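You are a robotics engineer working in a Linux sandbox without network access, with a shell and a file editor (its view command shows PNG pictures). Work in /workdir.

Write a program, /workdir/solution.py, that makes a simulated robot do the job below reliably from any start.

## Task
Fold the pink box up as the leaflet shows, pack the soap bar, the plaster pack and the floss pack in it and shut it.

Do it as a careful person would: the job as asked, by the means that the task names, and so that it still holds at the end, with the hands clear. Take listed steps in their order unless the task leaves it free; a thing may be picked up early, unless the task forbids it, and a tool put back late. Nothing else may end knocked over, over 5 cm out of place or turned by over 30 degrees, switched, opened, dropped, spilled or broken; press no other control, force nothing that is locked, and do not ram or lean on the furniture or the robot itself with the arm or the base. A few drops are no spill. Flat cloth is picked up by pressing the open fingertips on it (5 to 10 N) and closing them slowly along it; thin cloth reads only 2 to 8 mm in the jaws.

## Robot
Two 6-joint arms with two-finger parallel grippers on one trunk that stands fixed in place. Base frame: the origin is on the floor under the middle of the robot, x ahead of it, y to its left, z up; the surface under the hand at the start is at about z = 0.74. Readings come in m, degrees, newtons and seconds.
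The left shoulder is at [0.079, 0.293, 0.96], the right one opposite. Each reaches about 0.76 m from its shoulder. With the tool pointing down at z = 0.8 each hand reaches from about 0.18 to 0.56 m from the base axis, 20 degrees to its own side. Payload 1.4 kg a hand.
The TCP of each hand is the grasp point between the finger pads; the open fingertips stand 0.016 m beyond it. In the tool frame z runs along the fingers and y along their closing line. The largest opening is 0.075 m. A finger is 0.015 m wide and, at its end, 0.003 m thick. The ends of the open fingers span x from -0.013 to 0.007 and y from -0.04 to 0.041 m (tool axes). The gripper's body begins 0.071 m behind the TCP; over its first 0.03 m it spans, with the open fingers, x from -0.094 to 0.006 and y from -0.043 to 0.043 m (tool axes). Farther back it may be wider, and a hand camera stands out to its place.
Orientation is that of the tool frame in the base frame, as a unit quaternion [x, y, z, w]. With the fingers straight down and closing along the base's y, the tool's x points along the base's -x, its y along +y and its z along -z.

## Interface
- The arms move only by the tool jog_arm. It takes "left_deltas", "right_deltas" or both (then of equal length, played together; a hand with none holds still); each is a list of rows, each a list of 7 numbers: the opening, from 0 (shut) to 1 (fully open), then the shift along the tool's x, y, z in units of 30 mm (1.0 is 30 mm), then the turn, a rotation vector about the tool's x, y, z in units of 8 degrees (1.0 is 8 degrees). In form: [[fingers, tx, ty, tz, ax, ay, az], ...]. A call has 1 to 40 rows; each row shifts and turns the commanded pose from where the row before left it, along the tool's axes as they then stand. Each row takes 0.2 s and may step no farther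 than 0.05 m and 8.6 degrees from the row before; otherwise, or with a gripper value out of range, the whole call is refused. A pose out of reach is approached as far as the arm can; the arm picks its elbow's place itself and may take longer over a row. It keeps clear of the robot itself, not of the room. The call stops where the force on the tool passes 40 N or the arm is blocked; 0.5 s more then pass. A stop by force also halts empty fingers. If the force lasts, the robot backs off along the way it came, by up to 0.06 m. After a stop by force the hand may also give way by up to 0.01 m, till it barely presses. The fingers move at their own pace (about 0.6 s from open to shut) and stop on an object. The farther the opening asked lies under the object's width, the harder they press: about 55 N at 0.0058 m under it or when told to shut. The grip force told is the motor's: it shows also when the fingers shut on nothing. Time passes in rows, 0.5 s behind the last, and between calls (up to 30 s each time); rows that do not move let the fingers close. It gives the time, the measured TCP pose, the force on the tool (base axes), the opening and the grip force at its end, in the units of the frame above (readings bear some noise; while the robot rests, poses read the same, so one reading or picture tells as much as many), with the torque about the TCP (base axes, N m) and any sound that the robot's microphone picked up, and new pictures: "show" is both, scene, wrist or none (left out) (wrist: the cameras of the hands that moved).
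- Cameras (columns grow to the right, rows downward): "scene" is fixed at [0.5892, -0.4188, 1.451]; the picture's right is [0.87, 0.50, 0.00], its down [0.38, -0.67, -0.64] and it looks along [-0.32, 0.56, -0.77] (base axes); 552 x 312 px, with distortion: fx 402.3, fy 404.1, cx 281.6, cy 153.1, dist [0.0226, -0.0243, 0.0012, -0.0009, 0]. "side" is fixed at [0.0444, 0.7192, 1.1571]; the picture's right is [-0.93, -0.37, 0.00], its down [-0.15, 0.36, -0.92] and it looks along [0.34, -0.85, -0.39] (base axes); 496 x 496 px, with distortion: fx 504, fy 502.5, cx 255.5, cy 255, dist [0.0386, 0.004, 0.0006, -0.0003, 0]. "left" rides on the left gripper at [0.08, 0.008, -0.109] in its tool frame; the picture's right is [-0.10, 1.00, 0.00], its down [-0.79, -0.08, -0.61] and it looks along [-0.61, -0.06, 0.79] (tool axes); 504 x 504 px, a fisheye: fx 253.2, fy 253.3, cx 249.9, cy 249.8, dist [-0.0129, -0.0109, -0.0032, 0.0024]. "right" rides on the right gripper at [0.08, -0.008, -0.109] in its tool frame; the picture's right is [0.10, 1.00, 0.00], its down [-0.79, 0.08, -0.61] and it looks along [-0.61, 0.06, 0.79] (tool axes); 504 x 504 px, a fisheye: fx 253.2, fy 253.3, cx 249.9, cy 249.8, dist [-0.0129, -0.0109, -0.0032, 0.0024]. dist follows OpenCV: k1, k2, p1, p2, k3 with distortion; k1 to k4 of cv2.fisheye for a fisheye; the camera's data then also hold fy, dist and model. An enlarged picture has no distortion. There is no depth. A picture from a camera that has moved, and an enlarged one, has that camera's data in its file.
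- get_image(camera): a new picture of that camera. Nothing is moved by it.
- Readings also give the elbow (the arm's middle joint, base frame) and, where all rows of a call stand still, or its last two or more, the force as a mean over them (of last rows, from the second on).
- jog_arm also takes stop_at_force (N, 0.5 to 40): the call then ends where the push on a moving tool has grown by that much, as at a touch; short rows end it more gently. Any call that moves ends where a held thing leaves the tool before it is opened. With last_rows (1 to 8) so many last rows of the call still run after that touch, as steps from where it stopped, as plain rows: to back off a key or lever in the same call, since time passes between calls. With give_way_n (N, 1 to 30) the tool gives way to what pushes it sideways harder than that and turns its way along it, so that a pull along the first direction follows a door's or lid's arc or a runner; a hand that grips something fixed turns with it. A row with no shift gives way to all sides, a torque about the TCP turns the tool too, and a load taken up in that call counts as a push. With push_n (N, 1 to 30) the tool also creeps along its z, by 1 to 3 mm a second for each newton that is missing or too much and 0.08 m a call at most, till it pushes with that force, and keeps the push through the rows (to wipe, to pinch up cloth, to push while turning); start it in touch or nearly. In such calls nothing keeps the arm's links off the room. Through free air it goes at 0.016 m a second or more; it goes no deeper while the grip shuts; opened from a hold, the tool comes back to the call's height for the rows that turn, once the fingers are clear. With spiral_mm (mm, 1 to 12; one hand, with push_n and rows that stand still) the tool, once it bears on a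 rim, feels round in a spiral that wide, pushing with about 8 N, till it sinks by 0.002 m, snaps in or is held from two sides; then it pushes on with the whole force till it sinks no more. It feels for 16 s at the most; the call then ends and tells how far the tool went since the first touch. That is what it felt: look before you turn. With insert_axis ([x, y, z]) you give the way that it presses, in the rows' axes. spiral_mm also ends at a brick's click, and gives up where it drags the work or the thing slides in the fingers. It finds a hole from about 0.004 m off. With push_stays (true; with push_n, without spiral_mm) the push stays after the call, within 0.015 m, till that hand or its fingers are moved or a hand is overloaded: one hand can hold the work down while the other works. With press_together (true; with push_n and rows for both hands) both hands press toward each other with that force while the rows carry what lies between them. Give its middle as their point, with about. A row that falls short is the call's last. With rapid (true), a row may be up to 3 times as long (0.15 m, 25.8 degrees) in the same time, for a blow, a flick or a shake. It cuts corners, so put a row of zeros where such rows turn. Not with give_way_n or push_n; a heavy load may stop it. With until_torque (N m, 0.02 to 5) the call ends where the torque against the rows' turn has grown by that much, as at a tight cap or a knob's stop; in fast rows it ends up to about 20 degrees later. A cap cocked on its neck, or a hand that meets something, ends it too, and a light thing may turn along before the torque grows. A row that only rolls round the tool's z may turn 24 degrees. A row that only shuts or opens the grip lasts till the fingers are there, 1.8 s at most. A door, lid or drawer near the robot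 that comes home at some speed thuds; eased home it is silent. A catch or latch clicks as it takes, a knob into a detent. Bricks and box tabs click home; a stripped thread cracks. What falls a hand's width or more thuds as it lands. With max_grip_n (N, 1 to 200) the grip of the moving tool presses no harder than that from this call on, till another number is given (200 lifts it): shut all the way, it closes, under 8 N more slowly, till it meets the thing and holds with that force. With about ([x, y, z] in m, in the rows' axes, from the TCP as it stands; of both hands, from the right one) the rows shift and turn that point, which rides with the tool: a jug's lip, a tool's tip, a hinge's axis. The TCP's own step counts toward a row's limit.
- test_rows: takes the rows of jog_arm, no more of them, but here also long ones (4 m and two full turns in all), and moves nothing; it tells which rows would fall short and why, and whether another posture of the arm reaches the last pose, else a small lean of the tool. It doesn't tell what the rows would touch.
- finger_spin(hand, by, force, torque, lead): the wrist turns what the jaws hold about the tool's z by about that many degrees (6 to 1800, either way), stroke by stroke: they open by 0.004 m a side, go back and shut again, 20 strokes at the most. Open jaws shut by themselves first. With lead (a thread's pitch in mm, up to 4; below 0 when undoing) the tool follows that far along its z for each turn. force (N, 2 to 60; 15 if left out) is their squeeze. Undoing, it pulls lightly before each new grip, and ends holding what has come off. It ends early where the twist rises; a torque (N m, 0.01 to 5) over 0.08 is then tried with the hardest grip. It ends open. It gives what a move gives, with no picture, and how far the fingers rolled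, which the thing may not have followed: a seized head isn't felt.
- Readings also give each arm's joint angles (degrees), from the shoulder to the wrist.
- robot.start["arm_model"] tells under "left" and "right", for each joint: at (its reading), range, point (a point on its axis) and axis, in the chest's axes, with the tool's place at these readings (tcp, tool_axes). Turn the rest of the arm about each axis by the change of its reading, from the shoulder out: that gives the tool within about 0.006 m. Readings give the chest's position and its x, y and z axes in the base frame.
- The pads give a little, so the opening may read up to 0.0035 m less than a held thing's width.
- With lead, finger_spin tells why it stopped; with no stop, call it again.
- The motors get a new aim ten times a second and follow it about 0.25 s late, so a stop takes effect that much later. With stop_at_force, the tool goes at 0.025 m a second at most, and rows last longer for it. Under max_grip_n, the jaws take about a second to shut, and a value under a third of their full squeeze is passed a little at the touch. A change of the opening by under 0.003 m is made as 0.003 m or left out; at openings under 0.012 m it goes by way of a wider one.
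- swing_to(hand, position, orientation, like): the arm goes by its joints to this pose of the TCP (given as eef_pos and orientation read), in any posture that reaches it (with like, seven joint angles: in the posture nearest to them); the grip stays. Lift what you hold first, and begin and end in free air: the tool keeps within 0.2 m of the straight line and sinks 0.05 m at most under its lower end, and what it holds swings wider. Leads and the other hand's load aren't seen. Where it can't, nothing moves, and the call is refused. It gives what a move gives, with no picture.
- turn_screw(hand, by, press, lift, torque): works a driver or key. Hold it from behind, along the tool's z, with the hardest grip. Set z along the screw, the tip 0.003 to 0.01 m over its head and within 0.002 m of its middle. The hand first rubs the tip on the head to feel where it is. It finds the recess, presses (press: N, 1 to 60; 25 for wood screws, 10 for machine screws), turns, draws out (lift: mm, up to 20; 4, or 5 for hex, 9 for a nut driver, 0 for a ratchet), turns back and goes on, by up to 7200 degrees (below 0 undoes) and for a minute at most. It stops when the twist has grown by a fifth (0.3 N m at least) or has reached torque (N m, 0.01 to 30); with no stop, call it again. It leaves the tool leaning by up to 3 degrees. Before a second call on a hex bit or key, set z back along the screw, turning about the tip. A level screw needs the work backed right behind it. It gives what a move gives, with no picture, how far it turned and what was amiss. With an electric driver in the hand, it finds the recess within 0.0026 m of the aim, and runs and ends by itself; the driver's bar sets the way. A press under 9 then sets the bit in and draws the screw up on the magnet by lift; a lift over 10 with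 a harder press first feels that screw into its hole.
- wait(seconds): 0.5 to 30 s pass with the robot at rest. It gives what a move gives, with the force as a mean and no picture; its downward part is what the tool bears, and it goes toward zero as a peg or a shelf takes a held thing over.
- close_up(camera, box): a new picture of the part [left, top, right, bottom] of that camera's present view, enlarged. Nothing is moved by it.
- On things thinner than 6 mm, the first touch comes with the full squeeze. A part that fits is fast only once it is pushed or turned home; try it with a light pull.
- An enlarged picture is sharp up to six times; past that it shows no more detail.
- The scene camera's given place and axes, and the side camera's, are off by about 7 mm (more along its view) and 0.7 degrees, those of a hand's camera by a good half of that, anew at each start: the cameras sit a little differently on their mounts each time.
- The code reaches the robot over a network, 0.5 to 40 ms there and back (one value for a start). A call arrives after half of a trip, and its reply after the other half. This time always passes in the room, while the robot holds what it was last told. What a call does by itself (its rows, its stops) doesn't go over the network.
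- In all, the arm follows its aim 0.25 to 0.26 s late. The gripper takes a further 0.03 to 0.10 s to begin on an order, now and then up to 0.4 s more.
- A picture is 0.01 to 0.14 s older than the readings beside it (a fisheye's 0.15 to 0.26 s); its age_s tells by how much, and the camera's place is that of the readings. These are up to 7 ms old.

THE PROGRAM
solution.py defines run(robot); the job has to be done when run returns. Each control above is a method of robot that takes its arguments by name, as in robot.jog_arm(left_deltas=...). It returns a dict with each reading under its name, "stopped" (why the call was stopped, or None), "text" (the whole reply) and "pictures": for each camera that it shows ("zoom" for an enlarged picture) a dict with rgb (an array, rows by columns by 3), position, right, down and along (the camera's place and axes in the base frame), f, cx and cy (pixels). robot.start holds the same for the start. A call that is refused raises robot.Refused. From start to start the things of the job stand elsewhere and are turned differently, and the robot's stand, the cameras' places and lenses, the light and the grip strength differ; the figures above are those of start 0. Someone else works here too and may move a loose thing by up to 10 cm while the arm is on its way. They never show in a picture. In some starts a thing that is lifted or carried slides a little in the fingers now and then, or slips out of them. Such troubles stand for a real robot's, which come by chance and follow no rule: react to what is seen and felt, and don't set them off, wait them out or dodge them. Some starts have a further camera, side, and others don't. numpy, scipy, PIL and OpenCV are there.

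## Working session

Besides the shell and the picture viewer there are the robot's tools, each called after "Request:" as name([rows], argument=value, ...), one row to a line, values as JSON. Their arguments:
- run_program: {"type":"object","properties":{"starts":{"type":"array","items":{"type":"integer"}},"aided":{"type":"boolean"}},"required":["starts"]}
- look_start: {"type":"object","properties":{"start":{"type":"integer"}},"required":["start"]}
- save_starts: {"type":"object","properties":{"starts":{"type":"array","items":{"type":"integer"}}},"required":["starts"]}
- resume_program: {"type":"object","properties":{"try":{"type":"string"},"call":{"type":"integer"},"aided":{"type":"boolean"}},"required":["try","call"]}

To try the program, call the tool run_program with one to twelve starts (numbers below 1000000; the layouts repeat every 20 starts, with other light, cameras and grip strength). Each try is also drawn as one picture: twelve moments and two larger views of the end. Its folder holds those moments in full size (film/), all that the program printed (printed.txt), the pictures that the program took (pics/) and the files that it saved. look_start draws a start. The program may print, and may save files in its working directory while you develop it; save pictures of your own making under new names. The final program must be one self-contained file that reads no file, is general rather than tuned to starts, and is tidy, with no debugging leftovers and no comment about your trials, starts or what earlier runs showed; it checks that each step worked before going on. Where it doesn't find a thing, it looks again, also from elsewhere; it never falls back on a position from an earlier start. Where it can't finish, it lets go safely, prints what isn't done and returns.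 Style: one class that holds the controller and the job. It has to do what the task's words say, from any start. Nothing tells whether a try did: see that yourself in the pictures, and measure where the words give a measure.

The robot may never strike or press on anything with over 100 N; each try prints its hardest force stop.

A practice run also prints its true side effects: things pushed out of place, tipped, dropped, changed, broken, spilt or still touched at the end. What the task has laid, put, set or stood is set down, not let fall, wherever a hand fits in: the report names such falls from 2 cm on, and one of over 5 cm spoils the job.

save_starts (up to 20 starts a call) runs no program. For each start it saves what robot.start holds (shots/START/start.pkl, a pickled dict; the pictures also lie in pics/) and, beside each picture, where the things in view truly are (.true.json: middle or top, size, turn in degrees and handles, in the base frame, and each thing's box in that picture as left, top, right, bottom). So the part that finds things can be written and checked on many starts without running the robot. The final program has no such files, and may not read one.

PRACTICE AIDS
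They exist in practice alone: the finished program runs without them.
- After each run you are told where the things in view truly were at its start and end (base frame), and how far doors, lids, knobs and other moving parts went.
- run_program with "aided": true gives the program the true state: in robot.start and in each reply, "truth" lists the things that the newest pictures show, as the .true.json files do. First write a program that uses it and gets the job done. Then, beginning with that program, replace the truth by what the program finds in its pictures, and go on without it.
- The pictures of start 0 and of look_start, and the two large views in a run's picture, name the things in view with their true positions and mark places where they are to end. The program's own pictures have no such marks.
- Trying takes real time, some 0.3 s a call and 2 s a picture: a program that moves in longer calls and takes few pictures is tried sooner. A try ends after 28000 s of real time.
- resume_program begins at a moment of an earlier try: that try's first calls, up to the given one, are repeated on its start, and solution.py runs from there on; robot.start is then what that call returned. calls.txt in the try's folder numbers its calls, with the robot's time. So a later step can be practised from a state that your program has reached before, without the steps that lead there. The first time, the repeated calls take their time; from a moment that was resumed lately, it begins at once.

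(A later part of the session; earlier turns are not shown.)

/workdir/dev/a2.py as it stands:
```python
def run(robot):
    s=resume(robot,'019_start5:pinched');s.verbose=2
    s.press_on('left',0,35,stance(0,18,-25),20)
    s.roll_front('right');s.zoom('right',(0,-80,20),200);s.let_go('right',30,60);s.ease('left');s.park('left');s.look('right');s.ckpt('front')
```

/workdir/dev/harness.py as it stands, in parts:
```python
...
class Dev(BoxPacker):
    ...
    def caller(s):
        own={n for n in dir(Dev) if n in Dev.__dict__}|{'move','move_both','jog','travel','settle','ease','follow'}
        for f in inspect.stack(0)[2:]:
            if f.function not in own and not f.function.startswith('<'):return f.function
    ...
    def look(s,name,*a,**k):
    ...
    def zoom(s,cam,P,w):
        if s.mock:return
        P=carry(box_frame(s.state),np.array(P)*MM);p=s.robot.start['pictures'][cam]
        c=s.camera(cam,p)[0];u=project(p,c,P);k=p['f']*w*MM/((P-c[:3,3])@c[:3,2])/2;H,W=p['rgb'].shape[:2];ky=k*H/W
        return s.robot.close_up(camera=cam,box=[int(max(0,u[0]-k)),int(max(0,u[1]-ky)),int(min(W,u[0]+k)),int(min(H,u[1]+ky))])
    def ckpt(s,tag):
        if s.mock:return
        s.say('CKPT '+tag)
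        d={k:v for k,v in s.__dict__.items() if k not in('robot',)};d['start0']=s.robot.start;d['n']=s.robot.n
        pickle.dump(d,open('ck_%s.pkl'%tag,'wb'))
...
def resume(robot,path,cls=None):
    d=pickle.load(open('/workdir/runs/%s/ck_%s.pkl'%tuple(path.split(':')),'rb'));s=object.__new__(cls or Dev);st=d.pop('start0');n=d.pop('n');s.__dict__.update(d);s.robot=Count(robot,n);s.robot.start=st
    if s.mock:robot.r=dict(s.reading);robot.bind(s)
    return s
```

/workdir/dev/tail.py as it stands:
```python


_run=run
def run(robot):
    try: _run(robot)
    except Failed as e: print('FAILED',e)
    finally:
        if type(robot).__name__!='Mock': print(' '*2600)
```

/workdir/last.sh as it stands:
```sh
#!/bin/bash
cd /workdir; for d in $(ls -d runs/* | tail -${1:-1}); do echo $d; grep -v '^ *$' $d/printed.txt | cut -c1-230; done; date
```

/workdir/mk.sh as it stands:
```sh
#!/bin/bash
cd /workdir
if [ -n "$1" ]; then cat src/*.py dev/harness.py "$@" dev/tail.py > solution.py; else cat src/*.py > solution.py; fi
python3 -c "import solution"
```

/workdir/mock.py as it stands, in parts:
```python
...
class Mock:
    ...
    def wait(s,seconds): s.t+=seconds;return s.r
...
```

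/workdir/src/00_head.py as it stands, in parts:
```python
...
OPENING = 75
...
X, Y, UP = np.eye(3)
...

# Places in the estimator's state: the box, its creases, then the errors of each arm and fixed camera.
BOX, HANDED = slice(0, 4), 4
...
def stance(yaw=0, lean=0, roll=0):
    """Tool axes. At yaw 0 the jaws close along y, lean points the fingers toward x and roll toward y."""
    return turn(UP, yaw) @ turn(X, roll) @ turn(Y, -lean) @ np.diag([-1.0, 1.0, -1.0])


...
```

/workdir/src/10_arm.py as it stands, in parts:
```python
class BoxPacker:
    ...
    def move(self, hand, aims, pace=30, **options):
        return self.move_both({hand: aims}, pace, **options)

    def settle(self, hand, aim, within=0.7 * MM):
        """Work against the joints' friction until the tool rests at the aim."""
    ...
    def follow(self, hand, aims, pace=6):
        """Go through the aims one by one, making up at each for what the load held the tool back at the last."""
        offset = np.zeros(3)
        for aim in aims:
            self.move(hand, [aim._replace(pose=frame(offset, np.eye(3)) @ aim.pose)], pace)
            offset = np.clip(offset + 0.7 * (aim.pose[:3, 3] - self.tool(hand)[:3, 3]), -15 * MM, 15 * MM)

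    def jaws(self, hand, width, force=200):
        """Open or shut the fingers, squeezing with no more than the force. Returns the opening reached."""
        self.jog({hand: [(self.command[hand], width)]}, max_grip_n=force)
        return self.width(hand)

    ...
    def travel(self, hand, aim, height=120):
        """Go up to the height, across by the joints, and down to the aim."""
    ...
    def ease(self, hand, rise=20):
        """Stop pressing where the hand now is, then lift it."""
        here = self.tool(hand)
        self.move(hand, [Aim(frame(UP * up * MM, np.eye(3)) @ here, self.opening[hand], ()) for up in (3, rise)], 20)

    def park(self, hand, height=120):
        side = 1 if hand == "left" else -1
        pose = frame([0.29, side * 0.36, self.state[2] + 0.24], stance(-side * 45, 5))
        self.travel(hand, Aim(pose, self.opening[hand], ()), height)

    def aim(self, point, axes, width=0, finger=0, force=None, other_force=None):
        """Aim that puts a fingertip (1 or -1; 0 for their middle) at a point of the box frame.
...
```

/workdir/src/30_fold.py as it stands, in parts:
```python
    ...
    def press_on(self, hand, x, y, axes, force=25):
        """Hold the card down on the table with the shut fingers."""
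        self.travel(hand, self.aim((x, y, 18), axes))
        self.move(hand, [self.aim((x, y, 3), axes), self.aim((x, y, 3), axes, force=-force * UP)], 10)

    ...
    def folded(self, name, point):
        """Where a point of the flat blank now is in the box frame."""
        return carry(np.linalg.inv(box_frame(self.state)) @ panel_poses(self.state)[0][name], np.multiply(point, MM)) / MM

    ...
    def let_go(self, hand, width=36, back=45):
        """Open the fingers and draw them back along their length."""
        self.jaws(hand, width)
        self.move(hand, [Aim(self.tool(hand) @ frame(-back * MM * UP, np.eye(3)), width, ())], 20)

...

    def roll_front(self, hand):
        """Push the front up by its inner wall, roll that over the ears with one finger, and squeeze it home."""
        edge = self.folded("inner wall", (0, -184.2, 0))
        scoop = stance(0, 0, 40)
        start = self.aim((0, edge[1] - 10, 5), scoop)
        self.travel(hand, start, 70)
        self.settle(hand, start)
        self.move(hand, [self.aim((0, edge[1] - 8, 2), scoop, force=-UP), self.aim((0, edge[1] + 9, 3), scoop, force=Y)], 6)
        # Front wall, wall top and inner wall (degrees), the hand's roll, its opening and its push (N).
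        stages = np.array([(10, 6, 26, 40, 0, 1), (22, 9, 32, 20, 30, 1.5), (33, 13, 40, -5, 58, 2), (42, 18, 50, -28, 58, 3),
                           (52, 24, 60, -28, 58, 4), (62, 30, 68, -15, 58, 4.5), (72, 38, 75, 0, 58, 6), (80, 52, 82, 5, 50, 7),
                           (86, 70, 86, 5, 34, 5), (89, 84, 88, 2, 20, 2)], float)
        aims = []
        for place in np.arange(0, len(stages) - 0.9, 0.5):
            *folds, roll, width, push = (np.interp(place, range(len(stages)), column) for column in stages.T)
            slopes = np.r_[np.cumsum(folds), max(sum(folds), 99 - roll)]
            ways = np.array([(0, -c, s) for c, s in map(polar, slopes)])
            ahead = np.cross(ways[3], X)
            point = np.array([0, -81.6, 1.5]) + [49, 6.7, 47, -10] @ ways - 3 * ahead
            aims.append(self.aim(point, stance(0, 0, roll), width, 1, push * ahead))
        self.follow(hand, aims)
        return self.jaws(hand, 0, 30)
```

Request:
resume_program(try="019_start5", call=165, aided=true)

```text
start 5: the program ran to its end; ended at 371 s after 32 calls; force stops 0; side effects: none; picture: runs/021_start5/film.png
truly, at the start (base frame, m): pink box middle [0.329, -0.015, 0.741], turned 7.0 degrees; soap bar middle [0.549, 0.208, 0.75], turned 98.0 degrees; pink box inside top [0.329, -0.014, 0.743], turned 7.0 degrees; plaster pack middle [0.529, 0.059, 0.749], turned -75.0 degrees; floss pack middle [0.548, -0.097, 0.749], turned -102.0 degrees; pink box front wall middle [0.342, -0.121, 0.741], turned to -0.0 degrees (shut 90.0, open 0.0); pink box wall top middle [0.345, -0.149, 0.741], turned to -0.0 degrees (shut 90.0, open 0.0); pink box inner wall middle [0.349, -0.176, 0.741], turned to 0.0 degrees (shut 90.0, open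 0.0); pink box left front ear middle [0.232, -0.136, 0.741], turned to -0.0 degrees (shut 90.0, open 0.0); pink box left side middle [0.219, -0.029, 0.741], turned to 0.0 degrees (shut 90.0, open 0.0); pink box right front ear middle [0.452, -0.109, 0.741], turned to -0.0 degrees (shut 90.0, open 0.0); pink box right side middle [0.439, -0.002, 0.741], turned to 0.0 degrees (shut 90.0, open 0.0); pink box back wall middle [0.316, 0.09, 0.741], turned to -0.0 degrees (shut 90.0, open 0.0); pink box lid middle [0.304, 0.19, 0.741], turned to 0.0 degrees (shut 90.0, open 0.0); pink box left back ear middle [0.206, 0.076, 0.741], turned to 0.0 degrees (shut 90.0, open 0.0); pink box left lid wing middle [0.203, 0.181, 0.741], turned to 0.0 degrees (shut 90.0, open 0.0)
truly, at the end (base frame, m): pink box middle [0.369, -0.032, 0.742], turned -1.0 degrees; soap bar middle [0.549, 0.208, 0.75], turned 98.0 degrees; pink box inside top [0.369, -0.03, 0.743], turned -1.0 degrees; plaster pack middle [0.529, 0.059, 0.749], turned -75.0 degrees; floss pack middle [0.548, -0.097, 0.749], turned -102.0 degrees; pink box inner wall middle [0.366, -0.14, 0.806], turned to 65.1 degrees (shut 90.0, open 0.0); pink box wall top middle [0.366, -0.148, 0.781], turned to 1.0 degrees (shut 90.0, open 0.0); pink box front wall middle [0.367, -0.13, 0.76], turned to 49.3 degrees (shut 90.0, open 0.0); pink box right front ear middle [0.434, -0.111, 0.774], turned to 90.9 degrees (shut 90.0, open 0.0); pink box left front ear middle [0.305, -0.106, 0.771], turned to 96.5 degrees (shut 90.0, open 0.0); pink box left side middle [0.278, -0.03, 0.766], turned to 79.6 degrees (shut 90.0, open 0.0); pink box right side middle [0.463, -0.034, 0.765], turned to 71.7 degrees (shut 90.0, open 0.0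); pink box left back ear middle [0.307, 0.048, 0.771], turned to 89.3 degrees (shut 90.0, open 0.0); pink box right back ear middle [0.439, 0.048, 0.773], turned to 83.4 degrees (shut 90.0, open 0.0); pink box back wall middle [0.371, 0.074, 0.742], turned to 0.0 degrees (shut 90.0, open 0.0); pink box lid flap middle [0.376, 0.272, 0.742], turned to 0.0 degrees (shut 90.0, open 0.0)
truly, parts that move: pink box front wall turns from 90 (shut) to 0 (open) degrees: -0 at the start, -0.4 to 87.4 on the way, 49.3 at the end; pink box wall top turns from 90 (shut) to 0 (open) degrees: -0 at the start, -9.8 to 16.1 on the way, 1 at the end; pink box inner wall turns from 90 (shut) to 0 (open) degrees: 0 at the start, 0 to 113.8 on the way, 65.1 at the end; pink box left front ear turns from 90 (shut) to 0 (open) degrees: -0 at the start, -0 to 121.7 on the way, 96.5 at the end; pink box left side turns from 90 (shut) to 0 (open) degrees: 0 at the start, 0 to 87.8 on the way, 79.6 at the end; pink box right front ear turns from 90 (shut) to 0 (open) degrees: -0 at the start, -0 to 145.7 on the way, 90.9 at the end; pink box right side turns from 90 (shut) to 0 (open) degrees: 0 at the start, 0 to 92.2 on the way, 71.7 at the end; pink box back wall turns from 90 (shut) to 0 (open) degrees: -0 at the start, -0 to -0 on the way, 0 at the end
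```

```bash
cd /workdir; ./last.sh | sed 's/box([^)]*)//; s/fb[0-9]* nb[0-9]*//'
```

```text
runs/021_start5
326.5 #166 press_on: L[ 2.3 35.  18.7] w0.0 F[0 2 1]  FS72 NS80 ff91 nf97  WT2 IW18
330.1 #167 press_on: L[-8.6 37.  -2.5] w0.0 F[ 1 -1 20]  FS72 NS80 ff91 nf96  WT2 IW18
332.8 #168 roll_front: R[   0.  -191.5    7.3] w0.0 F[-2  0  1]  FS72 NS80 ff91 nf96  WT2 IW18
333.6 #169 roll_front: R[  -1.2 -192.4    4.7] w0.0 F[-1  0  1]  FS72 NS80 ff91 nf96  WT2 IW18
334.3 #170 roll_front: R[  -0.1 -192.     4.4] w0.0 F[-1  1  0]  FS72 NS80 ff91 nf96  WT2 IW18
335.8 #171 roll_front: R[  -1.4 -173.6    3.4] w0.0 F[ 0 -2  0]  FS72 NS80 ff91 nf96  WT2 IW19
337.6 #172 roll_front: R[  -2.1 -168.1   32.9] w0.0 F[ 1  0 -1]  FS72 NS80 ff91 nf96  FW10 WT6 IW25
338.5 #173 roll_front: R[  -1.4 -169.3   38.7] w14.8 F[ 0 -1 -1]  FS72 NS80 ff91 nf96  FW14 WT9 IW30
339.6 #174 roll_front: R[  -1.1 -170.2   48.8] w30.0 F[-1 -2 -1]  FS72 NS80 ff91 nf96  FW18 WT11 IW34
340.8 #175 roll_front: R[  -0.6 -167.9   61.1] w43.7 F[ 0 -2 -2]  FS72 NS80 ff91 nf96  FW25 WT13 IW38
341.9 #176 roll_front: R[  -0.5 -164.5   76. ] w57.3 F[-1 -2  0]  FS72 NS80 ff91 nf96  FW33 WT13 IW38
343.2 #177 roll_front: R[  -0.2 -154.3   86.9] w57.3 F[-1 -4  2]  FS72 NS80 ff91 nf96  FW38 WT15 IW42
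344.6 #178 roll_front: R[  -0.3 -137.8   92.2] w57.3 F[-1 -4  2]  FS72 NS80 ff91 nf96  FW38 WT16 IW57
345.7 #179 roll_front: R[  -0.5 -122.8   88.1] w57.3 F[-2 -3  2]  FS72 NS80 ff91 nf96  FW42 WT16 IW71
346.8 #180 roll_front: R[  -0.1 -112.6   85. ] w57.3 F[2 0 2]  FS72 NS80 ff91 nf96  FW47 WT16 IW80
347.5 #181 roll_front: R[  -0.6 -108.    78.3] w57.3 F[-1 -3  1]  FS72 NS80 ff91 nf96  FW49 WT16 IW86
348.2 #182 roll_front: R[  -0.1 -105.2   72.8] w57.3 F[ 1 -1  2]  FS72 NS80 ff91 nf96  FW51 WT16 IW91
349.1 #183 roll_front: R[  0.1 -99.9  67.9] w57.3 F[ 1 -3  4]  FS72 NS80 ff99 nf96  FW56 WT16 IW91
350.3 #184 roll_front: R[  0.8 -86.3  57.6] w57.3 F[0 0 7]  FS78 NS81 ff123 nf104  FW72 WT15 IW91
351.4 #185 roll_front: R[  1.2 -79.4  51.8] w54.8 F[ 0  1 11]  FS85 NS84 ff135 nf114  FW80 WT15 IW91
353.2 #186 roll_front: R[  1.  -72.3  45.9] w49.2 F[ 0  2 14]  FS92 NS88 ff146 nf122  FW85 WT15 IW92
354.4 #187 roll_front: R[  0.9 -69.   44.8] w42.2 F[-1  2 19]  FS92 NS88 ff145 nf121  FW84 WT15 IW92
355.6 #188 roll_front: R[  1.  -69.3  44.7] w37.0 F[-2  1 22]  FS92 NS88 ff145 nf121  FW86 WT2 IW104
356.4 #189 roll_front: R[  0.3 -68.7  45.4] w34.0 F[-2 -3 23]  FS92 NS88 ff145 nf121  FW87 WT-8 IW112
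357.1 #190 roll_front: R[ -0.1 -67.5  45.5] w33.7 F[-3 -3 22]  FS92 NS88 ff145 nf121  FW87 WT-10 IW114
362.6 #191 jaws: R[  0.  -67.9  45.5] w33.7 F[-2 -2 21]  FS92 NS88 ff143 nf121  FW87 WT-7 IW112
363.4 #193 jaws: R[  0.  -67.9  45.5] w33.7 F[-1 -2 22]  FS92 NS88 ff143 nf121  FW87 WT-7 IW112
365.1 #194 let_go: R[ -1.3 -76.8 102.8] w30.0 F[2 1 1]  FS72 NS80 ff91 nf97  FW49 WT1 IW65
367.1 #195 run: L[-10.3  39.3  13.7] w0.0 F[1 1 0]  FS72 NS80 ff91 nf96  FW49 WT1 IW65
371.1 #196 park: L[-77.9 387.7 223. ] w0.0 F[1 0 0]  FS72 NS80 ff91 nf96  FW49 WT1 IW65
   look #197 right run: err[-6.   2.8  0. ] 0.4 nb-2 FW-50 IW-47 hand[0.5 0.3 0.3]
371.1 #197 CKPT front:  FS72 NS80 ff91 nf96  FW49 WT1 IW65
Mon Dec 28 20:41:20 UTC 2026
```

```bash
cd /workdir; python3 - <<'E'
import numpy as np
from solution import polar,X
for f in [(50,16,88),(68,8,68),(85,4,54),(86,12,72),(87,16,90),(88,25,105),(88,45,108),(89,68,100)]:
    sl=np.r_[np.cumsum(f),sum(f)];w=np.array([(0,-c,s) for c,s in map(polar,sl)]);P=np.array([0,-81.6,1.5])+[49,6.7,47,-10]@w-3*np.cross(w[3],X)
    T=np.array([0,-81.6,1.5])+40*w[0]-1.5*np.cross(w[0],X);V=P-T
    print(f,P[1:].round(),T[1:].round(),'roll',np.degrees(np.arctan2(V[2],V[1])).round(),'w',np.linalg.norm(V).round(),V[1].round())
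E
```

```text
(50, 16, 88) [-84.  64.] [-108.   31.] roll 53.0 w 41.0 25.0
(68, 8, 68) [-73.  78.] [-98.  38.] roll 58.0 w 47.0 25.0
(85, 4, 54) [-58.  82.] [-87.  41.] roll 55.0 w 49.0 28.0
(86, 12, 72) [-48.  66.] [-86.  41.] roll 34.0 w 45.0 38.0
(87, 16, 90) [-46.  52.] [-85.  41.] roll 15.0 w 41.0 39.0
(88, 25, 105) [-50.  36.] [-84.  41.] roll -8.0 w 35.0 35.0
(88, 45, 108) [-58.  24.] [-84.  41.] roll -33.0 w 31.0 26.0
(89, 68, 100) [-65.  18.] [-84.  41.] roll -52.0 w 30.0 19.0
```

```bash
cd /workdir; python3 - <<'E'
p='/workdir/src/30_fold.py';s=open(p).read()
a=s.index('        # Front wall, wall top and inner wall');b=s.index('        return self.jaws(hand, 0, 30)')
s=s[:a]+'''        aims = []
        for place in np.arange(0, len(ROLL_OVER) - 0.9, 0.5):
            *folds, roll, width, lead, trail = (np.interp(place, range(len(ROLL_OVER)), column) for column in ROLL_OVER.T)
            slopes = np.r_[np.cumsum(folds), max(sum(folds), 99 - roll)]
            ways = np.array([(0, -c, s) for c, s in map(polar, slopes)])
            ahead = np.cross(ways, X)
            point = np.array([0, -81.6, 1.5]) + [49, 6.7, 47, -10] @ ways - 2.5 * ahead[3]
            aims.append(self.aim(point, stance(0, 0, roll), width, 1, lead * ahead[3], trail * ahead[0]))
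        self.follow(hand, aims)
'''+s[b:]
open(p,'w').write(s)
p='/workdir/src/00_head.py';s=open(p).read()
s=s.replace('''# Places in the estimator''','''# Stages of rolling the front over: the folds of the front wall, its top and the inner wall, the hand's roll
# (degrees), its opening (mm), and the push of its leading and of its trailing finger (N).
ROLL_OVER = np.array([
    (10, 6, 26, 40, 0, 1, 0), (22, 9, 32, 20, 30, 1.5, 0), (33, 13, 40, -5, 50, 2, 0), (40, 16, 60, -28, 50, 3.5, 0),
    (46, 16, 84, -25, 50, 4, 0), (48, 16, 88, 12, 46, 4, 0), (50, 16, 86, 46, 41, 3.5, 0), (68, 8, 68, 50, 46, 1.5, 3.5),
    (84, 4, 54, 50, 49, 0, 5), (86, 12, 72, 32, 45, 3, 2), (87, 16, 90, 14, 42, 6, 0), (88, 25, 105, 0, 37, 7, 1),
    (88, 45, 108, 0, 28, 8, 4), (89, 68, 100, 0, 20, 8, 6)], float)

# Places in the estimator''')
open(p,'w').write(s)
E
./mk.sh dev/a2.py; python3 mock.py 5
```

```text
start 5
  mock time 43
```

Request:
resume_program(try="019_start5", call=165, aided=true)

```text
start 5: the program ran to its end; ended at 380 s after 40 calls; force stops 0; side effects: postbox inner is still touched; picture: runs/022_start5/film.png
truly, at the start (base frame, m): pink box middle [0.329, -0.015, 0.741], turned 7.0 degrees; soap bar middle [0.549, 0.208, 0.75], turned 98.0 degrees; pink box inside top [0.329, -0.014, 0.743], turned 7.0 degrees; plaster pack middle [0.529, 0.059, 0.749], turned -75.0 degrees; floss pack middle [0.548, -0.097, 0.749], turned -102.0 degrees; pink box front wall middle [0.342, -0.121, 0.741], turned to -0.0 degrees (shut 90.0, open 0.0); pink box wall top middle [0.345, -0.149, 0.741], turned to -0.0 degrees (shut 90.0, open 0.0); pink box inner wall middle [0.349, -0.176, 0.741], turned to 0.0 degrees (shut 90.0, open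 0.0); pink box left front ear middle [0.232, -0.136, 0.741], turned to -0.0 degrees (shut 90.0, open 0.0); pink box left side middle [0.219, -0.029, 0.741], turned to 0.0 degrees (shut 90.0, open 0.0); pink box right front ear middle [0.452, -0.109, 0.741], turned to -0.0 degrees (shut 90.0, open 0.0); pink box right side middle [0.439, -0.002, 0.741], turned to 0.0 degrees (shut 90.0, open 0.0); pink box back wall middle [0.316, 0.09, 0.741], turned to -0.0 degrees (shut 90.0, open 0.0); pink box lid middle [0.304, 0.19, 0.741], turned to 0.0 degrees (shut 90.0, open 0.0); pink box left back ear middle [0.206, 0.076, 0.741], turned to 0.0 degrees (shut 90.0, open 0.0); pink box left lid wing middle [0.203, 0.181, 0.741], turned to 0.0 degrees (shut 90.0, open 0.0)
truly, at the end (base frame, m): pink box middle [0.369, -0.018, 0.742], turned -1.0 degrees; soap bar middle [0.549, 0.208, 0.75], turned 98.0 degrees; pink box inside top [0.369, -0.017, 0.743], turned -1.0 degrees; plaster pack middle [0.529, 0.059, 0.749], turned -75.0 degrees; floss pack middle [0.548, -0.097, 0.749], turned -102.0 degrees; pink box inner wall middle [0.367, -0.128, 0.812], turned to 36.7 degrees (shut 90.0, open 0.0); pink box wall top middle [0.367, -0.129, 0.785], turned to 2.6 degrees (shut 90.0, open 0.0); pink box front wall middle [0.367, -0.114, 0.762], turned to 56.4 degrees (shut 90.0, open 0.0); pink box right front ear middle [0.435, -0.097, 0.775], turned to 90.8 degrees (shut 90.0, open 0.0); pink box left front ear middle [0.305, -0.092, 0.771], turned to 96.5 degrees (shut 90.0, open 0.0); pink box right side middle [0.464, -0.02, 0.765], turned to 70.0 degrees (shut 90.0, open 0.0); pink box left side middle [0.278, -0.017, 0.766], turned to 79.1 degrees (shut 90.0, open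 0.0); pink box right back ear middle [0.44, 0.062, 0.774], turned to 83.4 degrees (shut 90.0, open 0.0); pink box left back ear middle [0.306, 0.061, 0.771], turned to 89.3 degrees (shut 90.0, open 0.0); pink box back wall middle [0.371, 0.088, 0.741], turned to -0.0 degrees (shut 90.0, open 0.0); pink box lid flap middle [0.375, 0.285, 0.742], turned to 0.0 degrees (shut 90.0, open 0.0)
truly, parts that move: pink box front wall turns from 90 (shut) to 0 (open) degrees: -0 at the start, -0.4 to 92.7 on the way, 56.4 at the end; pink box wall top turns from 90 (shut) to 0 (open) degrees: -0 at the start, -4 to 16.2 on the way, 2.6 at the end; pink box inner wall turns from 90 (shut) to 0 (open) degrees: 0 at the start, 0 to 98.6 on the way, 36.7 at the end; pink box left front ear turns from 90 (shut) to 0 (open) degrees: -0 at the start, -0 to 103.7 on the way, 96.5 at the end; pink box left side turns from 90 (shut) to 0 (open) degrees: 0 at the start, 0 to 79.5 on the way, 79.1 at the end; pink box right front ear turns from 90 (shut) to 0 (open) degrees: -0 at the start, -0 to 97.2 on the way, 90.8 at the end; pink box right side turns from 90 (shut) to 0 (open) degrees: 0 at the start, 0 to 72.1 on the way, 70 at the end; pink box back wall turns from 90 (shut) to 0 (open) degrees: -0 at the start, -0 to -0 on the way, -0 at the end
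```

```bash
cd /workdir; ./last.sh | sed 's/box([^)]*)//; s/fb[0-9]* nb[0-9]*//' | tail -n +8
```

```text
337.6 #172 roll_front: R[  -2.  -167.9   33.1] w0.0 F[ 0 -1 -2]  FS72 NS80 ff91 nf96  FW10 WT6 IW25
338.5 #173 roll_front: R[  -1.3 -168.6   39.2] w14.8 F[ 1 -1 -2]  FS72 NS80 ff91 nf96  FW14 WT9 IW30
339.6 #174 roll_front: R[  -0.9 -170.    48.5] w30.3 F[-1 -2 -2]  FS72 NS80 ff91 nf96  FW18 WT12 IW34
340.8 #175 roll_front: R[  -0.6 -166.    61.4] w40.0 F[ 0 -3 -2]  FS72 NS80 ff91 nf96  FW25 WT13 IW37
341.9 #176 roll_front: R[  -0.3 -160.6   75.9] w49.6 F[-3 -3  0]  FS72 NS80 ff91 nf96  FW34 WT13 IW38
343.3 #177 roll_front: R[  -0.1 -146.7   84.7] w49.2 F[-2 -5  2]  FS72 NS80 ff91 nf96  FW36 WT16 IW46
344.6 #178 roll_front: R[  -0.3 -126.5   83.3] w49.6 F[-2 -3  1]  FS72 NS80 ff91 nf96  FW36 WT16 IW73
345.5 #179 roll_front: R[  -0.2 -122.3   81. ] w49.6 F[-1 -3  2]  FS72 NS80 ff91 nf96  FW36 WT16 IW78
346.5 #180 roll_front: R[  -0.6 -115.2   74.2] w49.6 F[-2 -4  2]  FS72 NS80 ff91 nf96  FW37 WT16 IW90
347.6 #181 roll_front: R[   0.4 -113.6   62.7] w49.6 F[ 1 -1  1]  FS72 NS80 ff91 nf96  FW35 WT16 IW99
348.7 #182 roll_front: R[   2.  -109.    56.2] w46.6 F[ 0 -1  1]  FS72 NS80 ff91 nf96  FW16 WT7 IW71
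350.2 #183 roll_front: R[   0.6 -109.8   52.7] w43.7 F[ 0 -1  1]  FS72 NS80 ff91 nf96  FW15 WT8 IW76
351.3 #184 roll_front: R[   3.7 -111.    45.3] w41.1 F[ 0 -6  4]  FS72 NS80 ff91 nf96  FW24 WT10 IW80
352.9 #185 roll_front: R[  3.8 -95.4  62.4] w44.0 F[-1 -8  6]  FS72 NS80 ff91 nf96  FW44 WT12 IW86
354.0 #186 roll_front: R[  3.6 -65.1  80.4] w47.0 F[ 1 -2  3]  FS72 NS80 ff91 nf96  FW83 WT8 IW62
355.1 #187 roll_front: R[  3.2 -65.7  80.1] w46.6 F[ 2 -2  6]  FS72 NS80 ff91 nf96  FW83 WT8 IW62
356.4 #188 roll_front: R[  2.8 -67.8  81.3] w49.2 F[ 2 -2  6]  FS72 NS80 ff91 nf96  FW81 WT9 IW63
357.3 #189 roll_front: R[  3.3 -64.7  76.6] w45.9 F[ 1 -3  9]  FS72 NS80 ff91 nf96  FW83 WT9 IW67
358.4 #190 roll_front: R[  3.9 -60.8  73.1] w45.5 F[ 0 -2 14]  FS72 NS80 ff93 nf96  FW84 WT9 IW67
360.1 #191 roll_front: R[  4.2 -57.9  68.7] w41.8 F[ 0 -1 16]  FS72 NS80 ff97 nf96  FW87 WT9 IW67
361.4 #192 roll_front: R[ -23.7 -106.8   16.6] w42.5 F[-2 -1  1]  FS72 NS80 ff79 nf96  FW34 WT5 IW51
363.4 #193 roll_front: R[-12.1 -87.1  30.3] w39.6 F[-1  0  1]  FS72 NS80 ff79 nf96  FW60 WT5 IW51
364.3 #194 roll_front: R[ -1.9 -89.8  35.9] w36.6 F[-2 -3 -1]  FS71 NS80 ff79 nf96  FW63 WT5 IW51
365.5 #195 roll_front: R[ -0.8 -89.9  34.7] w32.9 F[-1 -1  0]  FS71 NS80 ff79 nf96  FW64 WT5 IW51
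367.0 #196 roll_front: R[  1.9 -90.5  28.6] w27.0 F[-1 -1  0]  FS71 NS80 ff80 nf96  FW67 WT5 IW51
368.2 #197 roll_front: R[  2.2 -89.1  24.6] w24.1 F[-1 -1  1]  FS70 NS80 ff82 nf96  FW70 WT5 IW51
369.5 #198 roll_front: R[  2.7 -87.3  22. ] w20.4 F[ 1 -2  2]  FS70 NS80 ff83 nf96  FW73 WT4 IW46
371.5 #199 jaws: R[  3.4 -78.1  28. ] w2.2 F[0 1 5]  FS70 NS79 ff97 nf104  FW93 WT-4 IW10
372.9 #201 jaws: R[  3.  -80.3  28.3] w30.3 F[-1 -1  0]  FS70 NS79 ff91 nf97  FW76 WT2 IW29
374.2 #202 let_go: R[  2.5 -80.4  86.8] w30.3 F[ 1 -1 -1]  FS70 NS79 ff91 nf96  FW66 WT2 IW36
376.2 #203 run: L[-9.4 40.5 12.3] w0.0 F[ 0  0 -1]  FS70 NS79 ff91 nf96  FW58 WT3 IW37
380.1 #204 park: L[-77.6 387.5 222. ] w0.0 F[0 1 0]  FS70 NS79 ff91 nf96  FW56 WT3 IW37
   look #205 right run: err[ -7.4 -10.3   0. ] 0.8 FS+2 FW-57 IW-19 hand[ 0.5 -1.3 -0.3]
380.1 #205 CKPT front:  FS70 NS79 ff91 nf96  FW56 WT3 IW37
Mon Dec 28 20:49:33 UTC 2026
```

```bash
cd /workdir; python3 - <<'E'
p='/workdir/src/30_fold.py';s=open(p).read()
a=s.index('    def roll_front(')
s=s[:a]+'''    def trace(self, hand, finger, path):
        """Lead a fingertip through a table of places in the box's middle plane."""
        rows = [[np.interp(place, range(len(path)), column) for column in np.transpose(path)] for place in np.arange(0, len(path) - 0.9, 0.5)]
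        self.follow(hand, [self.aim((0, y, z), stance(0, 0, roll), width, finger, ahead * Y + up * UP) for y, z, roll, width, ahead, up in rows])

    def hook_inner_wall(self, hand):
        """Get under the inner wall's edge and push it over, leaning on the edge so that the front wall stays low."""
        edge = self.folded("inner wall", (0, -184.2, 0))[1]
        scoop = stance(0, 0, 40)
        start = self.aim((0, edge - 10, 5), scoop)
        self.travel(hand, start, 70)
        self.settle(hand, start)
        self.move(hand, [self.aim((0, edge - 8, 2), scoop, force=-UP), self.aim((0, edge + 11, 3), scoop, force=Y)], 6)
        self.trace(hand, 1, HOOK)
        self.wait(2)
        self.move(hand, [self.aim((0, y, z), stance(0, 0, -15)) for y, z in ((-125, 66), (-155, 70), (-165, 100))], 10)

    def roll_front(self, hand):
        """Raise the front wall with one finger, press the inner wall over the ears with the other, and squeeze."""
        y, z, roll = ROLL[0][:3]
        self.travel(hand, self.aim((0, y - 25, z + 30), stance(0, 0, roll), OPENING, -1), 100)
        self.move(hand, [self.aim((0, y, z), stance(0, 0, roll), OPENING, -1)], 15)
        self.trace(hand, -1, ROLL)
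        return self.jaws(hand, 0, 30)
'''
open(p,'w').write(s)
p='/workdir/src/00_head.py';s=open(p).read()
a=s.index('# Stages of rolling');b=s.index('# Places in the estimator')
s=s[:a]+'''# Fingertip paths that fold the front: y and z (mm), the hand's roll, its opening, and its push along y and z (N).
HOOK = [(-165, 28, 40, 0, 0.7, 0.7), (-156, 49, 20, 0, 1.5, 0.5), (-137, 66, -5, 0, 2.5, -0.5), (-119, 68, -28, 0, 3.5, -2),
        (-103, 61, -28, 0, 3.5, -2.5), (-97, 57, -25, 0, 3, -3)]
ROLL = [(-152, 5, 55, 75, 0, 0), (-131, 6, 55, 75, 0.5, 1), (-121, 21, 55, 75, 2, 3), (-110, 33, 55, 75, 3.5, 3),
        (-99, 40, 55, 75, 4.5, 2), (-87, 42, 55, 75, 5, 0), (-87, 42, 55, 48, 5, 0), (-87, 42, 26, 45, 3, -2),
        (-86, 42, 10, 41, 1, -6), (-85, 37, 0, 33, 0, -6), (-85, 28, 0, 26, 0, -4), (-84, 20, 0, 18, 0, -2)]

'''+s[b:]
open(p,'w').write(s)
E
cat > dev/a2.py <<'E'
def run(robot):
    s=resume(robot,'019_start5:pinched');s.verbose=2
    s.press_on('left',0,35,stance(0,18,-25),20)
    s.hook_inner_wall('right');s.look('right');s.ckpt('hooked')
    s.roll_front('right');s.zoom('right',(0,-80,20),200);s.ckpt('squeezed');s.let_go('right',30,60);s.ease('left');s.park('left');s.look('right');s.ckpt('front')
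E
sed -i "s/'ease','follow'}/'ease','follow','trace'}/" dev/harness.py; ./mk.sh dev/a2.py; python3 mock.py 5
```

```text
start 5
  near: t=19 hook_inner_wall: hands / arms 5
  near: t=30 roll_front: inner wall / rightmid-1 -2
  near: t=49 jaws: far front ear / rightmid-1 2
  mock time 56
```

Request:
resume_program(try="019_start5", call=165, aided=true)

```text
start 5: the program ran to its end; ended at 397 s after 53 calls; force stops 0; side effects: none; picture: runs/023_start5/film.png
truly, at the start (base frame, m): pink box middle [0.329, -0.015, 0.741], turned 7.0 degrees; soap bar middle [0.549, 0.208, 0.75], turned 98.0 degrees; pink box inside top [0.329, -0.014, 0.743], turned 7.0 degrees; plaster pack middle [0.529, 0.059, 0.749], turned -75.0 degrees; floss pack middle [0.548, -0.097, 0.749], turned -102.0 degrees; pink box front wall middle [0.342, -0.121, 0.741], turned to -0.0 degrees (shut 90.0, open 0.0); pink box wall top middle [0.345, -0.149, 0.741], turned to -0.0 degrees (shut 90.0, open 0.0); pink box inner wall middle [0.349, -0.176, 0.741], turned to 0.0 degrees (shut 90.0, open 0.0); pink box left front ear middle [0.232, -0.136, 0.741], turned to -0.0 degrees (shut 90.0, open 0.0); pink box left side middle [0.219, -0.029, 0.741], turned to 0.0 degrees (shut 90.0, open 0.0); pink box right front ear middle [0.452, -0.109, 0.741], turned to -0.0 degrees (shut 90.0, open 0.0); pink box right side middle [0.439, -0.002, 0.741], turned to 0.0 degrees (shut 90.0, open 0.0); pink box back wall middle [0.316, 0.09, 0.741], turned to -0.0 degrees (shut 90.0, open 0.0); pink box lid middle [0.304, 0.19, 0.741], turned to 0.0 degrees (shut 90.0, open 0.0); pink box left back ear middle [0.206, 0.076, 0.741], turned to 0.0 degrees (shut 90.0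, open 0.0); pink box left lid wing middle [0.203, 0.181, 0.741], turned to 0.0 degrees (shut 90.0, open 0.0)
truly, at the end (base frame, m): pink box middle [0.369, -0.032, 0.742], turned -1.0 degrees; soap bar middle [0.549, 0.208, 0.75], turned 98.0 degrees; pink box inside top [0.369, -0.03, 0.743], turned -1.0 degrees; plaster pack middle [0.529, 0.059, 0.749], turned -75.0 degrees; floss pack middle [0.548, -0.097, 0.749], turned -102.0 degrees; pink box inner wall middle [0.366, -0.135, 0.809], turned to 56.8 degrees (shut 90.0, open 0.0); pink box wall top middle [0.366, -0.144, 0.784], turned to 4.8 degrees (shut 90.0, open 0.0); pink box front wall middle [0.367, -0.128, 0.761], turned to 53.8 degrees (shut 90.0, open 0.0); pink box right front ear middle [0.433, -0.111, 0.774], turned to 90.9 degrees (shut 90.0, open 0.0); pink box left front ear middle [0.305, -0.105, 0.771], turned to 96.5 degrees (shut 90.0, open 0.0); pink box left side middle [0.278, -0.03, 0.766], turned to 79.6 degrees (shut 90.0, open 0.0); pink box right side middle [0.463, -0.034, 0.765], turned to 71.7 degrees (shut 90.0, open 0.0); pink box left back ear middle [0.307, 0.048, 0.771], turned to 89.3 degrees (shut 90.0, open 0.0); pink box right back ear middle [0.439, 0.048, 0.773], turned to 83.4 degrees (shut 90.0, open 0.0); pink box back wall middle [0.371, 0.075, 0.741], turned to -0.0 degrees (shut 90.0, open 0.0); pink box lid flap middle [0.375, 0.272, 0.742], turned to 0.0 degrees (shut 90.0, open 0.0)
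truly, parts that move: pink box front wall turns from 90 (shut) to 0 (open) degrees: -0 at the start, -0.4 to 94.9 on the way, 53.8 at the end; pink box wall top turns from 90 (shut) to 0 (open) degrees: -0 at the start, -0 to 15.8 on the way, 4.8 at the end; pink box inner wall turns from 90 (shut) to 0 (open) degrees: 0 at the start, 0 to 104.1 on the way, 56.8 at the end; pink box left front ear turns from 90 (shut) to 0 (open) degrees: -0 at the start, -0 to 120.3 on the way, 96.5 at the end; pink box left side turns from 90 (shut) to 0 (open) degrees: 0 at the start, 0 to 80.4 on the way, 79.6 at the end; pink box right front ear turns from 90 (shut) to 0 (open) degrees: -0 at the start, -0 to 112.2 on the way, 90.9 at the end; pink box right side turns from 90 (shut) to 0 (open) degrees: 0 at the start, 0 to 80.4 on the way, 71.7 at the end; pink box back wall turns from 90 (shut) to 0 (open) degrees: -0 at the start, -0 to -0 on the way, -0 at the end
```

```bash
cd /workdir; ./last.sh | sed 's/box([^)]*)//; s/fb[0-9]* nb[0-9]*//' | tail -n +8
```

```text
336.6 #172 hook_inner_wall: R[  -1.3 -172.5    3.5] w0.0 F[ 0 -2  0]  FS72 NS80 ff91 nf96  WT3 IW19
338.1 #173 hook_inner_wall: R[  -1.6 -165.    26.6] w0.0 F[-1  0 -1]  FS72 NS80 ff91 nf96  FW10 WT6 IW25
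339.3 #174 hook_inner_wall: R[  -0.8 -161.3   38.1] w0.0 F[-2 -1 -2]  FS72 NS80 ff91 nf96  FW14 WT9 IW29
340.5 #175 hook_inner_wall: R[  -0.7 -155.8   49.4] w0.0 F[ 2 -1 -2]  FS72 NS80 ff91 nf96  FW20 WT10 IW31
341.6 #176 hook_inner_wall: R[  -0.6 -147.5   57.6] w0.0 F[-1 -3  0]  FS72 NS80 ff91 nf96  FW24 WT12 IW36
342.9 #177 hook_inner_wall: R[  -0.1 -134.9   69.4] w0.0 F[-2 -3  1]  FS72 NS80 ff91 nf96  FW34 WT13 IW38
344.1 #178 hook_inner_wall: R[  -0.3 -127.7   70.3] w0.0 F[-2 -3  3]  FS72 NS80 ff91 nf96  FW32 WT16 IW49
345.4 #179 hook_inner_wall: R[  -0.2 -110.5   62.8] w0.0 F[-1 -3  2]  FS72 NS80 ff91 nf96  FW29 WT16 IW79
346.1 #180 hook_inner_wall: R[  -0.2 -108.4   61.9] w0.0 F[-3 -3  2]  FS72 NS80 ff91 nf96  FW29 WT16 IW82
347.1 #181 hook_inner_wall: R[  -0.1 -104.    59.6] w0.0 F[-1 -3  2]  FS72 NS80 ff91 nf96  FW30 WT16 IW88
347.8 #182 hook_inner_wall: R[   0.5 -101.7   59.1] w0.0 F[-2 -2  1]  FS72 NS80 ff91 nf96  FW30 WT16 IW91
348.5 #183 hook_inner_wall: R[  1.1 -98.   53.3] w0.0 F[ 1 -1  2]  FS72 NS80 ff91 nf96  FW28 WT16 IW102
354.4 #185 hook_inner_wall: R[  -1.3 -166.9   98.9] w0.0 F[0 1 0]  FS72 NS80 ff91 nf96  FW14 WT5 IW56
   look #186 right run: err[-6.7  2.2  0. ] 0.3 FW-14 WT-3 IW-38 hand[ 0.9  0.8 -0.6]
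354.4 #186 CKPT hooked:  FS72 NS80 ff91 nf96  FW14 WT5 IW56
357.5 #187 roll_front: R[  -1.1 -156.2   66.1] w75.1 F[-1  1  0]  FS72 NS80 ff91 nf96  FW14 WT5 IW56
358.6 #188 roll_front: R[   0.5 -132.8   37.5] w75.1 F[-1  0  0]  FS72 NS80 ff91 nf96  FW14 WT5 IW56
359.4 #189 roll_front: R[   0.5 -132.9   37.5] w75.1 F[ 0  0 -1]  FS72 NS80 ff91 nf96  FW14 WT5 IW56
360.5 #190 roll_front: R[  -0.5 -118.8   37.8] w75.1 F[0 0 0]  FS72 NS80 ff91 nf96  FW14 WT5 IW56
361.4 #191 roll_front: R[  -0.5 -107.6   38.1] w75.1 F[ 1  0 -1]  FS72 NS80 ff91 nf96  FW14 WT5 IW56
362.6 #192 roll_front: R[  -0.5 -103.    45.8] w75.1 F[ 0 -2 -1]  FS72 NS80 ff91 nf96  FW20 WT5 IW56
363.7 #193 roll_front: R[ -0.  -98.   52.8] w75.1 F[ 1 -2 -1]  FS72 NS80 ff91 nf96  FW29 WT5 IW56
364.6 #194 roll_front: R[ -0.4 -94.7  58.1] w75.1 F[-2 -3 -2]  FS72 NS80 ff91 nf96  FW36 WT5 IW56
365.6 #195 roll_front: R[ -0.2 -89.   64.4] w75.1 F[ 0 -4 -1]  FS72 NS80 ff91 nf96  FW46 WT5 IW56
366.5 #196 roll_front: R[ -0.  -82.1  69.1] w75.1 F[ 2 -3 -1]  FS72 NS80 ff91 nf96  FW58 WT5 IW56
367.2 #197 roll_front: R[ -0.2 -75.1  73.3] w75.1 F[ 0 -4  0]  FS72 NS80 ff91 nf96  FW68 WT5 IW56
368.0 #198 roll_front: R[ -0.2 -69.5  71.9] w75.1 F[ 0 -4  0]  FS72 NS80 ff91 nf96  FW75 WT5 IW56
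368.7 #199 roll_front: R[ -0.5 -65.5  71.9] w75.1 F[-1 -4  0]  FS72 NS80 ff91 nf96  FW81 WT5 IW56
369.6 #200 roll_front: R[ -0.5 -66.8  67.8] w61.1 F[ 0 -2  0]  FS72 NS80 ff91 nf96  FW85 WT5 IW56
370.6 #201 roll_front: R[ -0.4 -70.9  62.6] w48.5 F[-2 -2  0]  FS72 NS80 ff91 nf96  FW84 WT4 IW56
372.0 #202 roll_front: R[ -0.5 -67.3  55.7] w45.5 F[ 0 -1  0]  FS72 NS80 ff93 nf96  FW85 WT6 IW66
373.0 #203 roll_front: R[ -0.  -61.6  54. ] w45.5 F[-2 -1  4]  FS73 NS79 ff104 nf104  FW93 WT7 IW67
374.1 #204 roll_front: R[  0.1 -60.3  53.7] w42.5 F[-2  0  7]  FS74 NS79 ff107 nf117  FW94 WT7 IW69
375.2 #205 roll_front: R[  0.6 -60.3  53.6] w42.5 F[-1 -2 10]  FS75 NS78 ff109 nf120  FW95 WT8 IW71
376.7 #206 roll_front: R[  0.5 -58.9  53.3] w37.7 F[-2  0 15]  FS76 NS77 ff110 nf116  FW95 WT7 IW76
377.4 #207 roll_front: R[  0.7 -59.9  53.5] w34.8 F[-2 -1 19]  FS77 NS77 ff110 nf115  FW95 WT8 IW77
378.6 #208 roll_front: R[  1.5 -62.2  53.2] w31.4 F[-1 -1 20]  FS78 NS77 ff111 nf115  FW94 WT8 IW78
379.9 #209 roll_front: R[  1.7 -63.7  52.9] w28.5 F[-2 -1 21]  FS78 NS78 ff111 nf116  FW94 WT8 IW79
381.1 #210 roll_front: R[  1.6 -65.4  52.7] w24.4 F[-1 -1 22]  FS79 NS78 ff111 nf116  FW94 WT8 IW80
382.0 #211 roll_front: R[  1.6 -67.7  52.9] w20.0 F[-4  0 26]  FS79 NS79 ff111 nf116  FW94 WT9 IW80
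388.0 #212 jaws: R[  0.9 -68.4  52.7] w16.6 F[-1 -3 26]  FS80 NS80 ff111 nf116  FW94 WT9 IW83
388.0 #213 CKPT squeezed:  FS80 NS80 ff111 nf116  FW94 WT9 IW83
389.0 #214 jaws: R[  0.7 -74.3  52. ] w30.3 F[ 1 -3 25]  FS80 NS80 ff112 nf117  FW94 WT14 IW78
390.7 #215 let_go: R[ -1.7 -80.2 108.8] w30.3 F[-1  0 -2]  FS72 NS80 ff91 nf96  FW54 WT5 IW57
392.6 #216 run: L[-10.9  39.   13.7] w0.0 F[ 1 -1 -1]  FS72 NS80 ff91 nf96  FW54 WT5 IW57
396.6 #217 park: L[-79.6 387.8 222.8] w0.0 F[0 0 0]  FS72 NS80 ff91 nf96  FW54 WT5 IW57
   look #218 right run: err[-6.6  2.7  0. ] 0.5 FW-40 hand[ 0.  -0.2  0.7]
396.6 #218 CKPT front:  FS72 NS80 ff91 nf96  FW54 WT5 IW57
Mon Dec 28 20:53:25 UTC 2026
```

```bash
cd /workdir; python3 - <<'E'
p='/workdir/src/00_head.py';s=open(p).read()
a=s.index('        (-99, 40, 55');b=s.index('# Places in the estimator')
s=s[:a]+'''        (-99, 40, 55, 75, 4, 1.5), (-90, 42, 55, 75, 4, 0), (-91, 42, 55, 48, 3, 0), (-93, 42, 26, 45, 0, -3),
        (-93, 40, 10, 42, -1, -8), (-91, 35, 0, 36, -1, -10), (-88, 27, 0, 28, 0, -8), (-85, 20, 0, 19, 0, -4)]

'''+s[b:]
open(p,'w').write(s)
E
cat > dev/a2.py <<'E'
def run(robot):
    s=resume(robot,'023_start5:hooked');s.verbose=2
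    s.roll_front('right');s.zoom('right',(0,-80,20),200);s.ckpt('squeezed');s.let_go('right',30,60);s.ease('left');s.park('left');s.look('right');s.ckpt('front')
E
./mk.sh dev/a2.py
```

```text
(no output)
```

Request:
resume_program(try="023_start5", call=186, aided=true)

```text
start 5: the program ran to its end; ended at 396 s after 32 calls; force stops 0; side effects: none; picture: runs/024_start5/film.png
truly, at the start (base frame, m): pink box middle [0.329, -0.015, 0.741], turned 7.0 degrees; soap bar middle [0.549, 0.208, 0.75], turned 98.0 degrees; pink box inside top [0.329, -0.014, 0.743], turned 7.0 degrees; plaster pack middle [0.529, 0.059, 0.749], turned -75.0 degrees; floss pack middle [0.548, -0.097, 0.749], turned -102.0 degrees; pink box front wall middle [0.342, -0.121, 0.741], turned to -0.0 degrees (shut 90.0, open 0.0); pink box wall top middle [0.345, -0.149, 0.741], turned to -0.0 degrees (shut 90.0, open 0.0); pink box inner wall middle [0.349, -0.176, 0.741], turned to 0.0 degrees (shut 90.0, open 0.0); pink box left front ear middle [0.232, -0.136, 0.741], turned to -0.0 degrees (shut 90.0, open 0.0); pink box left side middle [0.219, -0.029, 0.741], turned to 0.0 degrees (shut 90.0, open 0.0); pink box right front ear middle [0.452, -0.109, 0.741], turned to -0.0 degrees (shut 90.0, open 0.0); pink box right side middle [0.439, -0.002, 0.741], turned to 0.0 degrees (shut 90.0, open 0.0); pink box back wall middle [0.316, 0.09, 0.741], turned to -0.0 degrees (shut 90.0, open 0.0); pink box lid middle [0.304, 0.19, 0.741], turned to 0.0 degrees (shut 90.0, open 0.0); pink box left back ear middle [0.206, 0.076, 0.741], turned to 0.0 degrees (shut 90.0, open 0.0); pink box left lid wing middle [0.203, 0.181, 0.741], turned to 0.0 degrees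 (shut 90.0, open 0.0)
truly, at the end (base frame, m): pink box middle [0.369, -0.031, 0.742], turned -1.0 degrees; soap bar middle [0.549, 0.208, 0.75], turned 98.0 degrees; pink box inside top [0.369, -0.03, 0.743], turned -1.0 degrees; plaster pack middle [0.529, 0.059, 0.749], turned -75.0 degrees; floss pack middle [0.548, -0.097, 0.749], turned -102.0 degrees; pink box inner wall middle [0.366, -0.136, 0.808], turned to 56.8 degrees (shut 90.0, open 0.0); pink box wall top middle [0.366, -0.145, 0.784], turned to 4.7 degrees (shut 90.0, open 0.0); pink box front wall middle [0.367, -0.128, 0.761], turned to 52.8 degrees (shut 90.0, open 0.0); pink box right front ear middle [0.433, -0.111, 0.774], turned to 90.9 degrees (shut 90.0, open 0.0); pink box left front ear middle [0.305, -0.105, 0.771], turned to 96.5 degrees (shut 90.0, open 0.0); pink box left side middle [0.278, -0.03, 0.766], turned to 79.6 degrees (shut 90.0, open 0.0); pink box right side middle [0.463, -0.034, 0.765], turned to 71.7 degrees (shut 90.0, open 0.0); pink box left back ear middle [0.307, 0.048, 0.771], turned to 89.3 degrees (shut 90.0, open 0.0); pink box right back ear middle [0.439, 0.048, 0.773], turned to 83.4 degrees (shut 90.0, open 0.0); pink box back wall middle [0.371, 0.075, 0.742], turned to 0.0 degrees (shut 90.0, open 0.0); pink box lid flap middle [0.375, 0.272, 0.742], turned to 0.0 degrees (shut 90.0, open 0.0)
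truly, parts that move: pink box front wall turns from 90 (shut) to 0 (open) degrees: -0 at the start, -0.4 to 93.6 on the way, 52.8 at the end; pink box wall top turns from 90 (shut) to 0 (open) degrees: -0 at the start, -0 to 15.8 on the way, 4.7 at the end; pink box inner wall turns from 90 (shut) to 0 (open) degrees: 0 at the start, 0 to 104.1 on the way, 56.8 at the end; pink box left front ear turns from 90 (shut) to 0 (open) degrees: -0 at the start, -0 to 109.3 on the way, 96.5 at the end; pink box left side turns from 90 (shut) to 0 (open) degrees: 0 at the start, 0 to 82.8 on the way, 79.6 at the end; pink box right front ear turns from 90 (shut) to 0 (open) degrees: -0 at the start, -0 to 123.3 on the way, 90.9 at the end; pink box right side turns from 90 (shut) to 0 (open) degrees: 0 at the start, 0 to 85.1 on the way, 71.7 at the end; pink box back wall turns from 90 (shut) to 0 (open) degrees: -0 at the start, -0 to -0 on the way, 0 at the end
```

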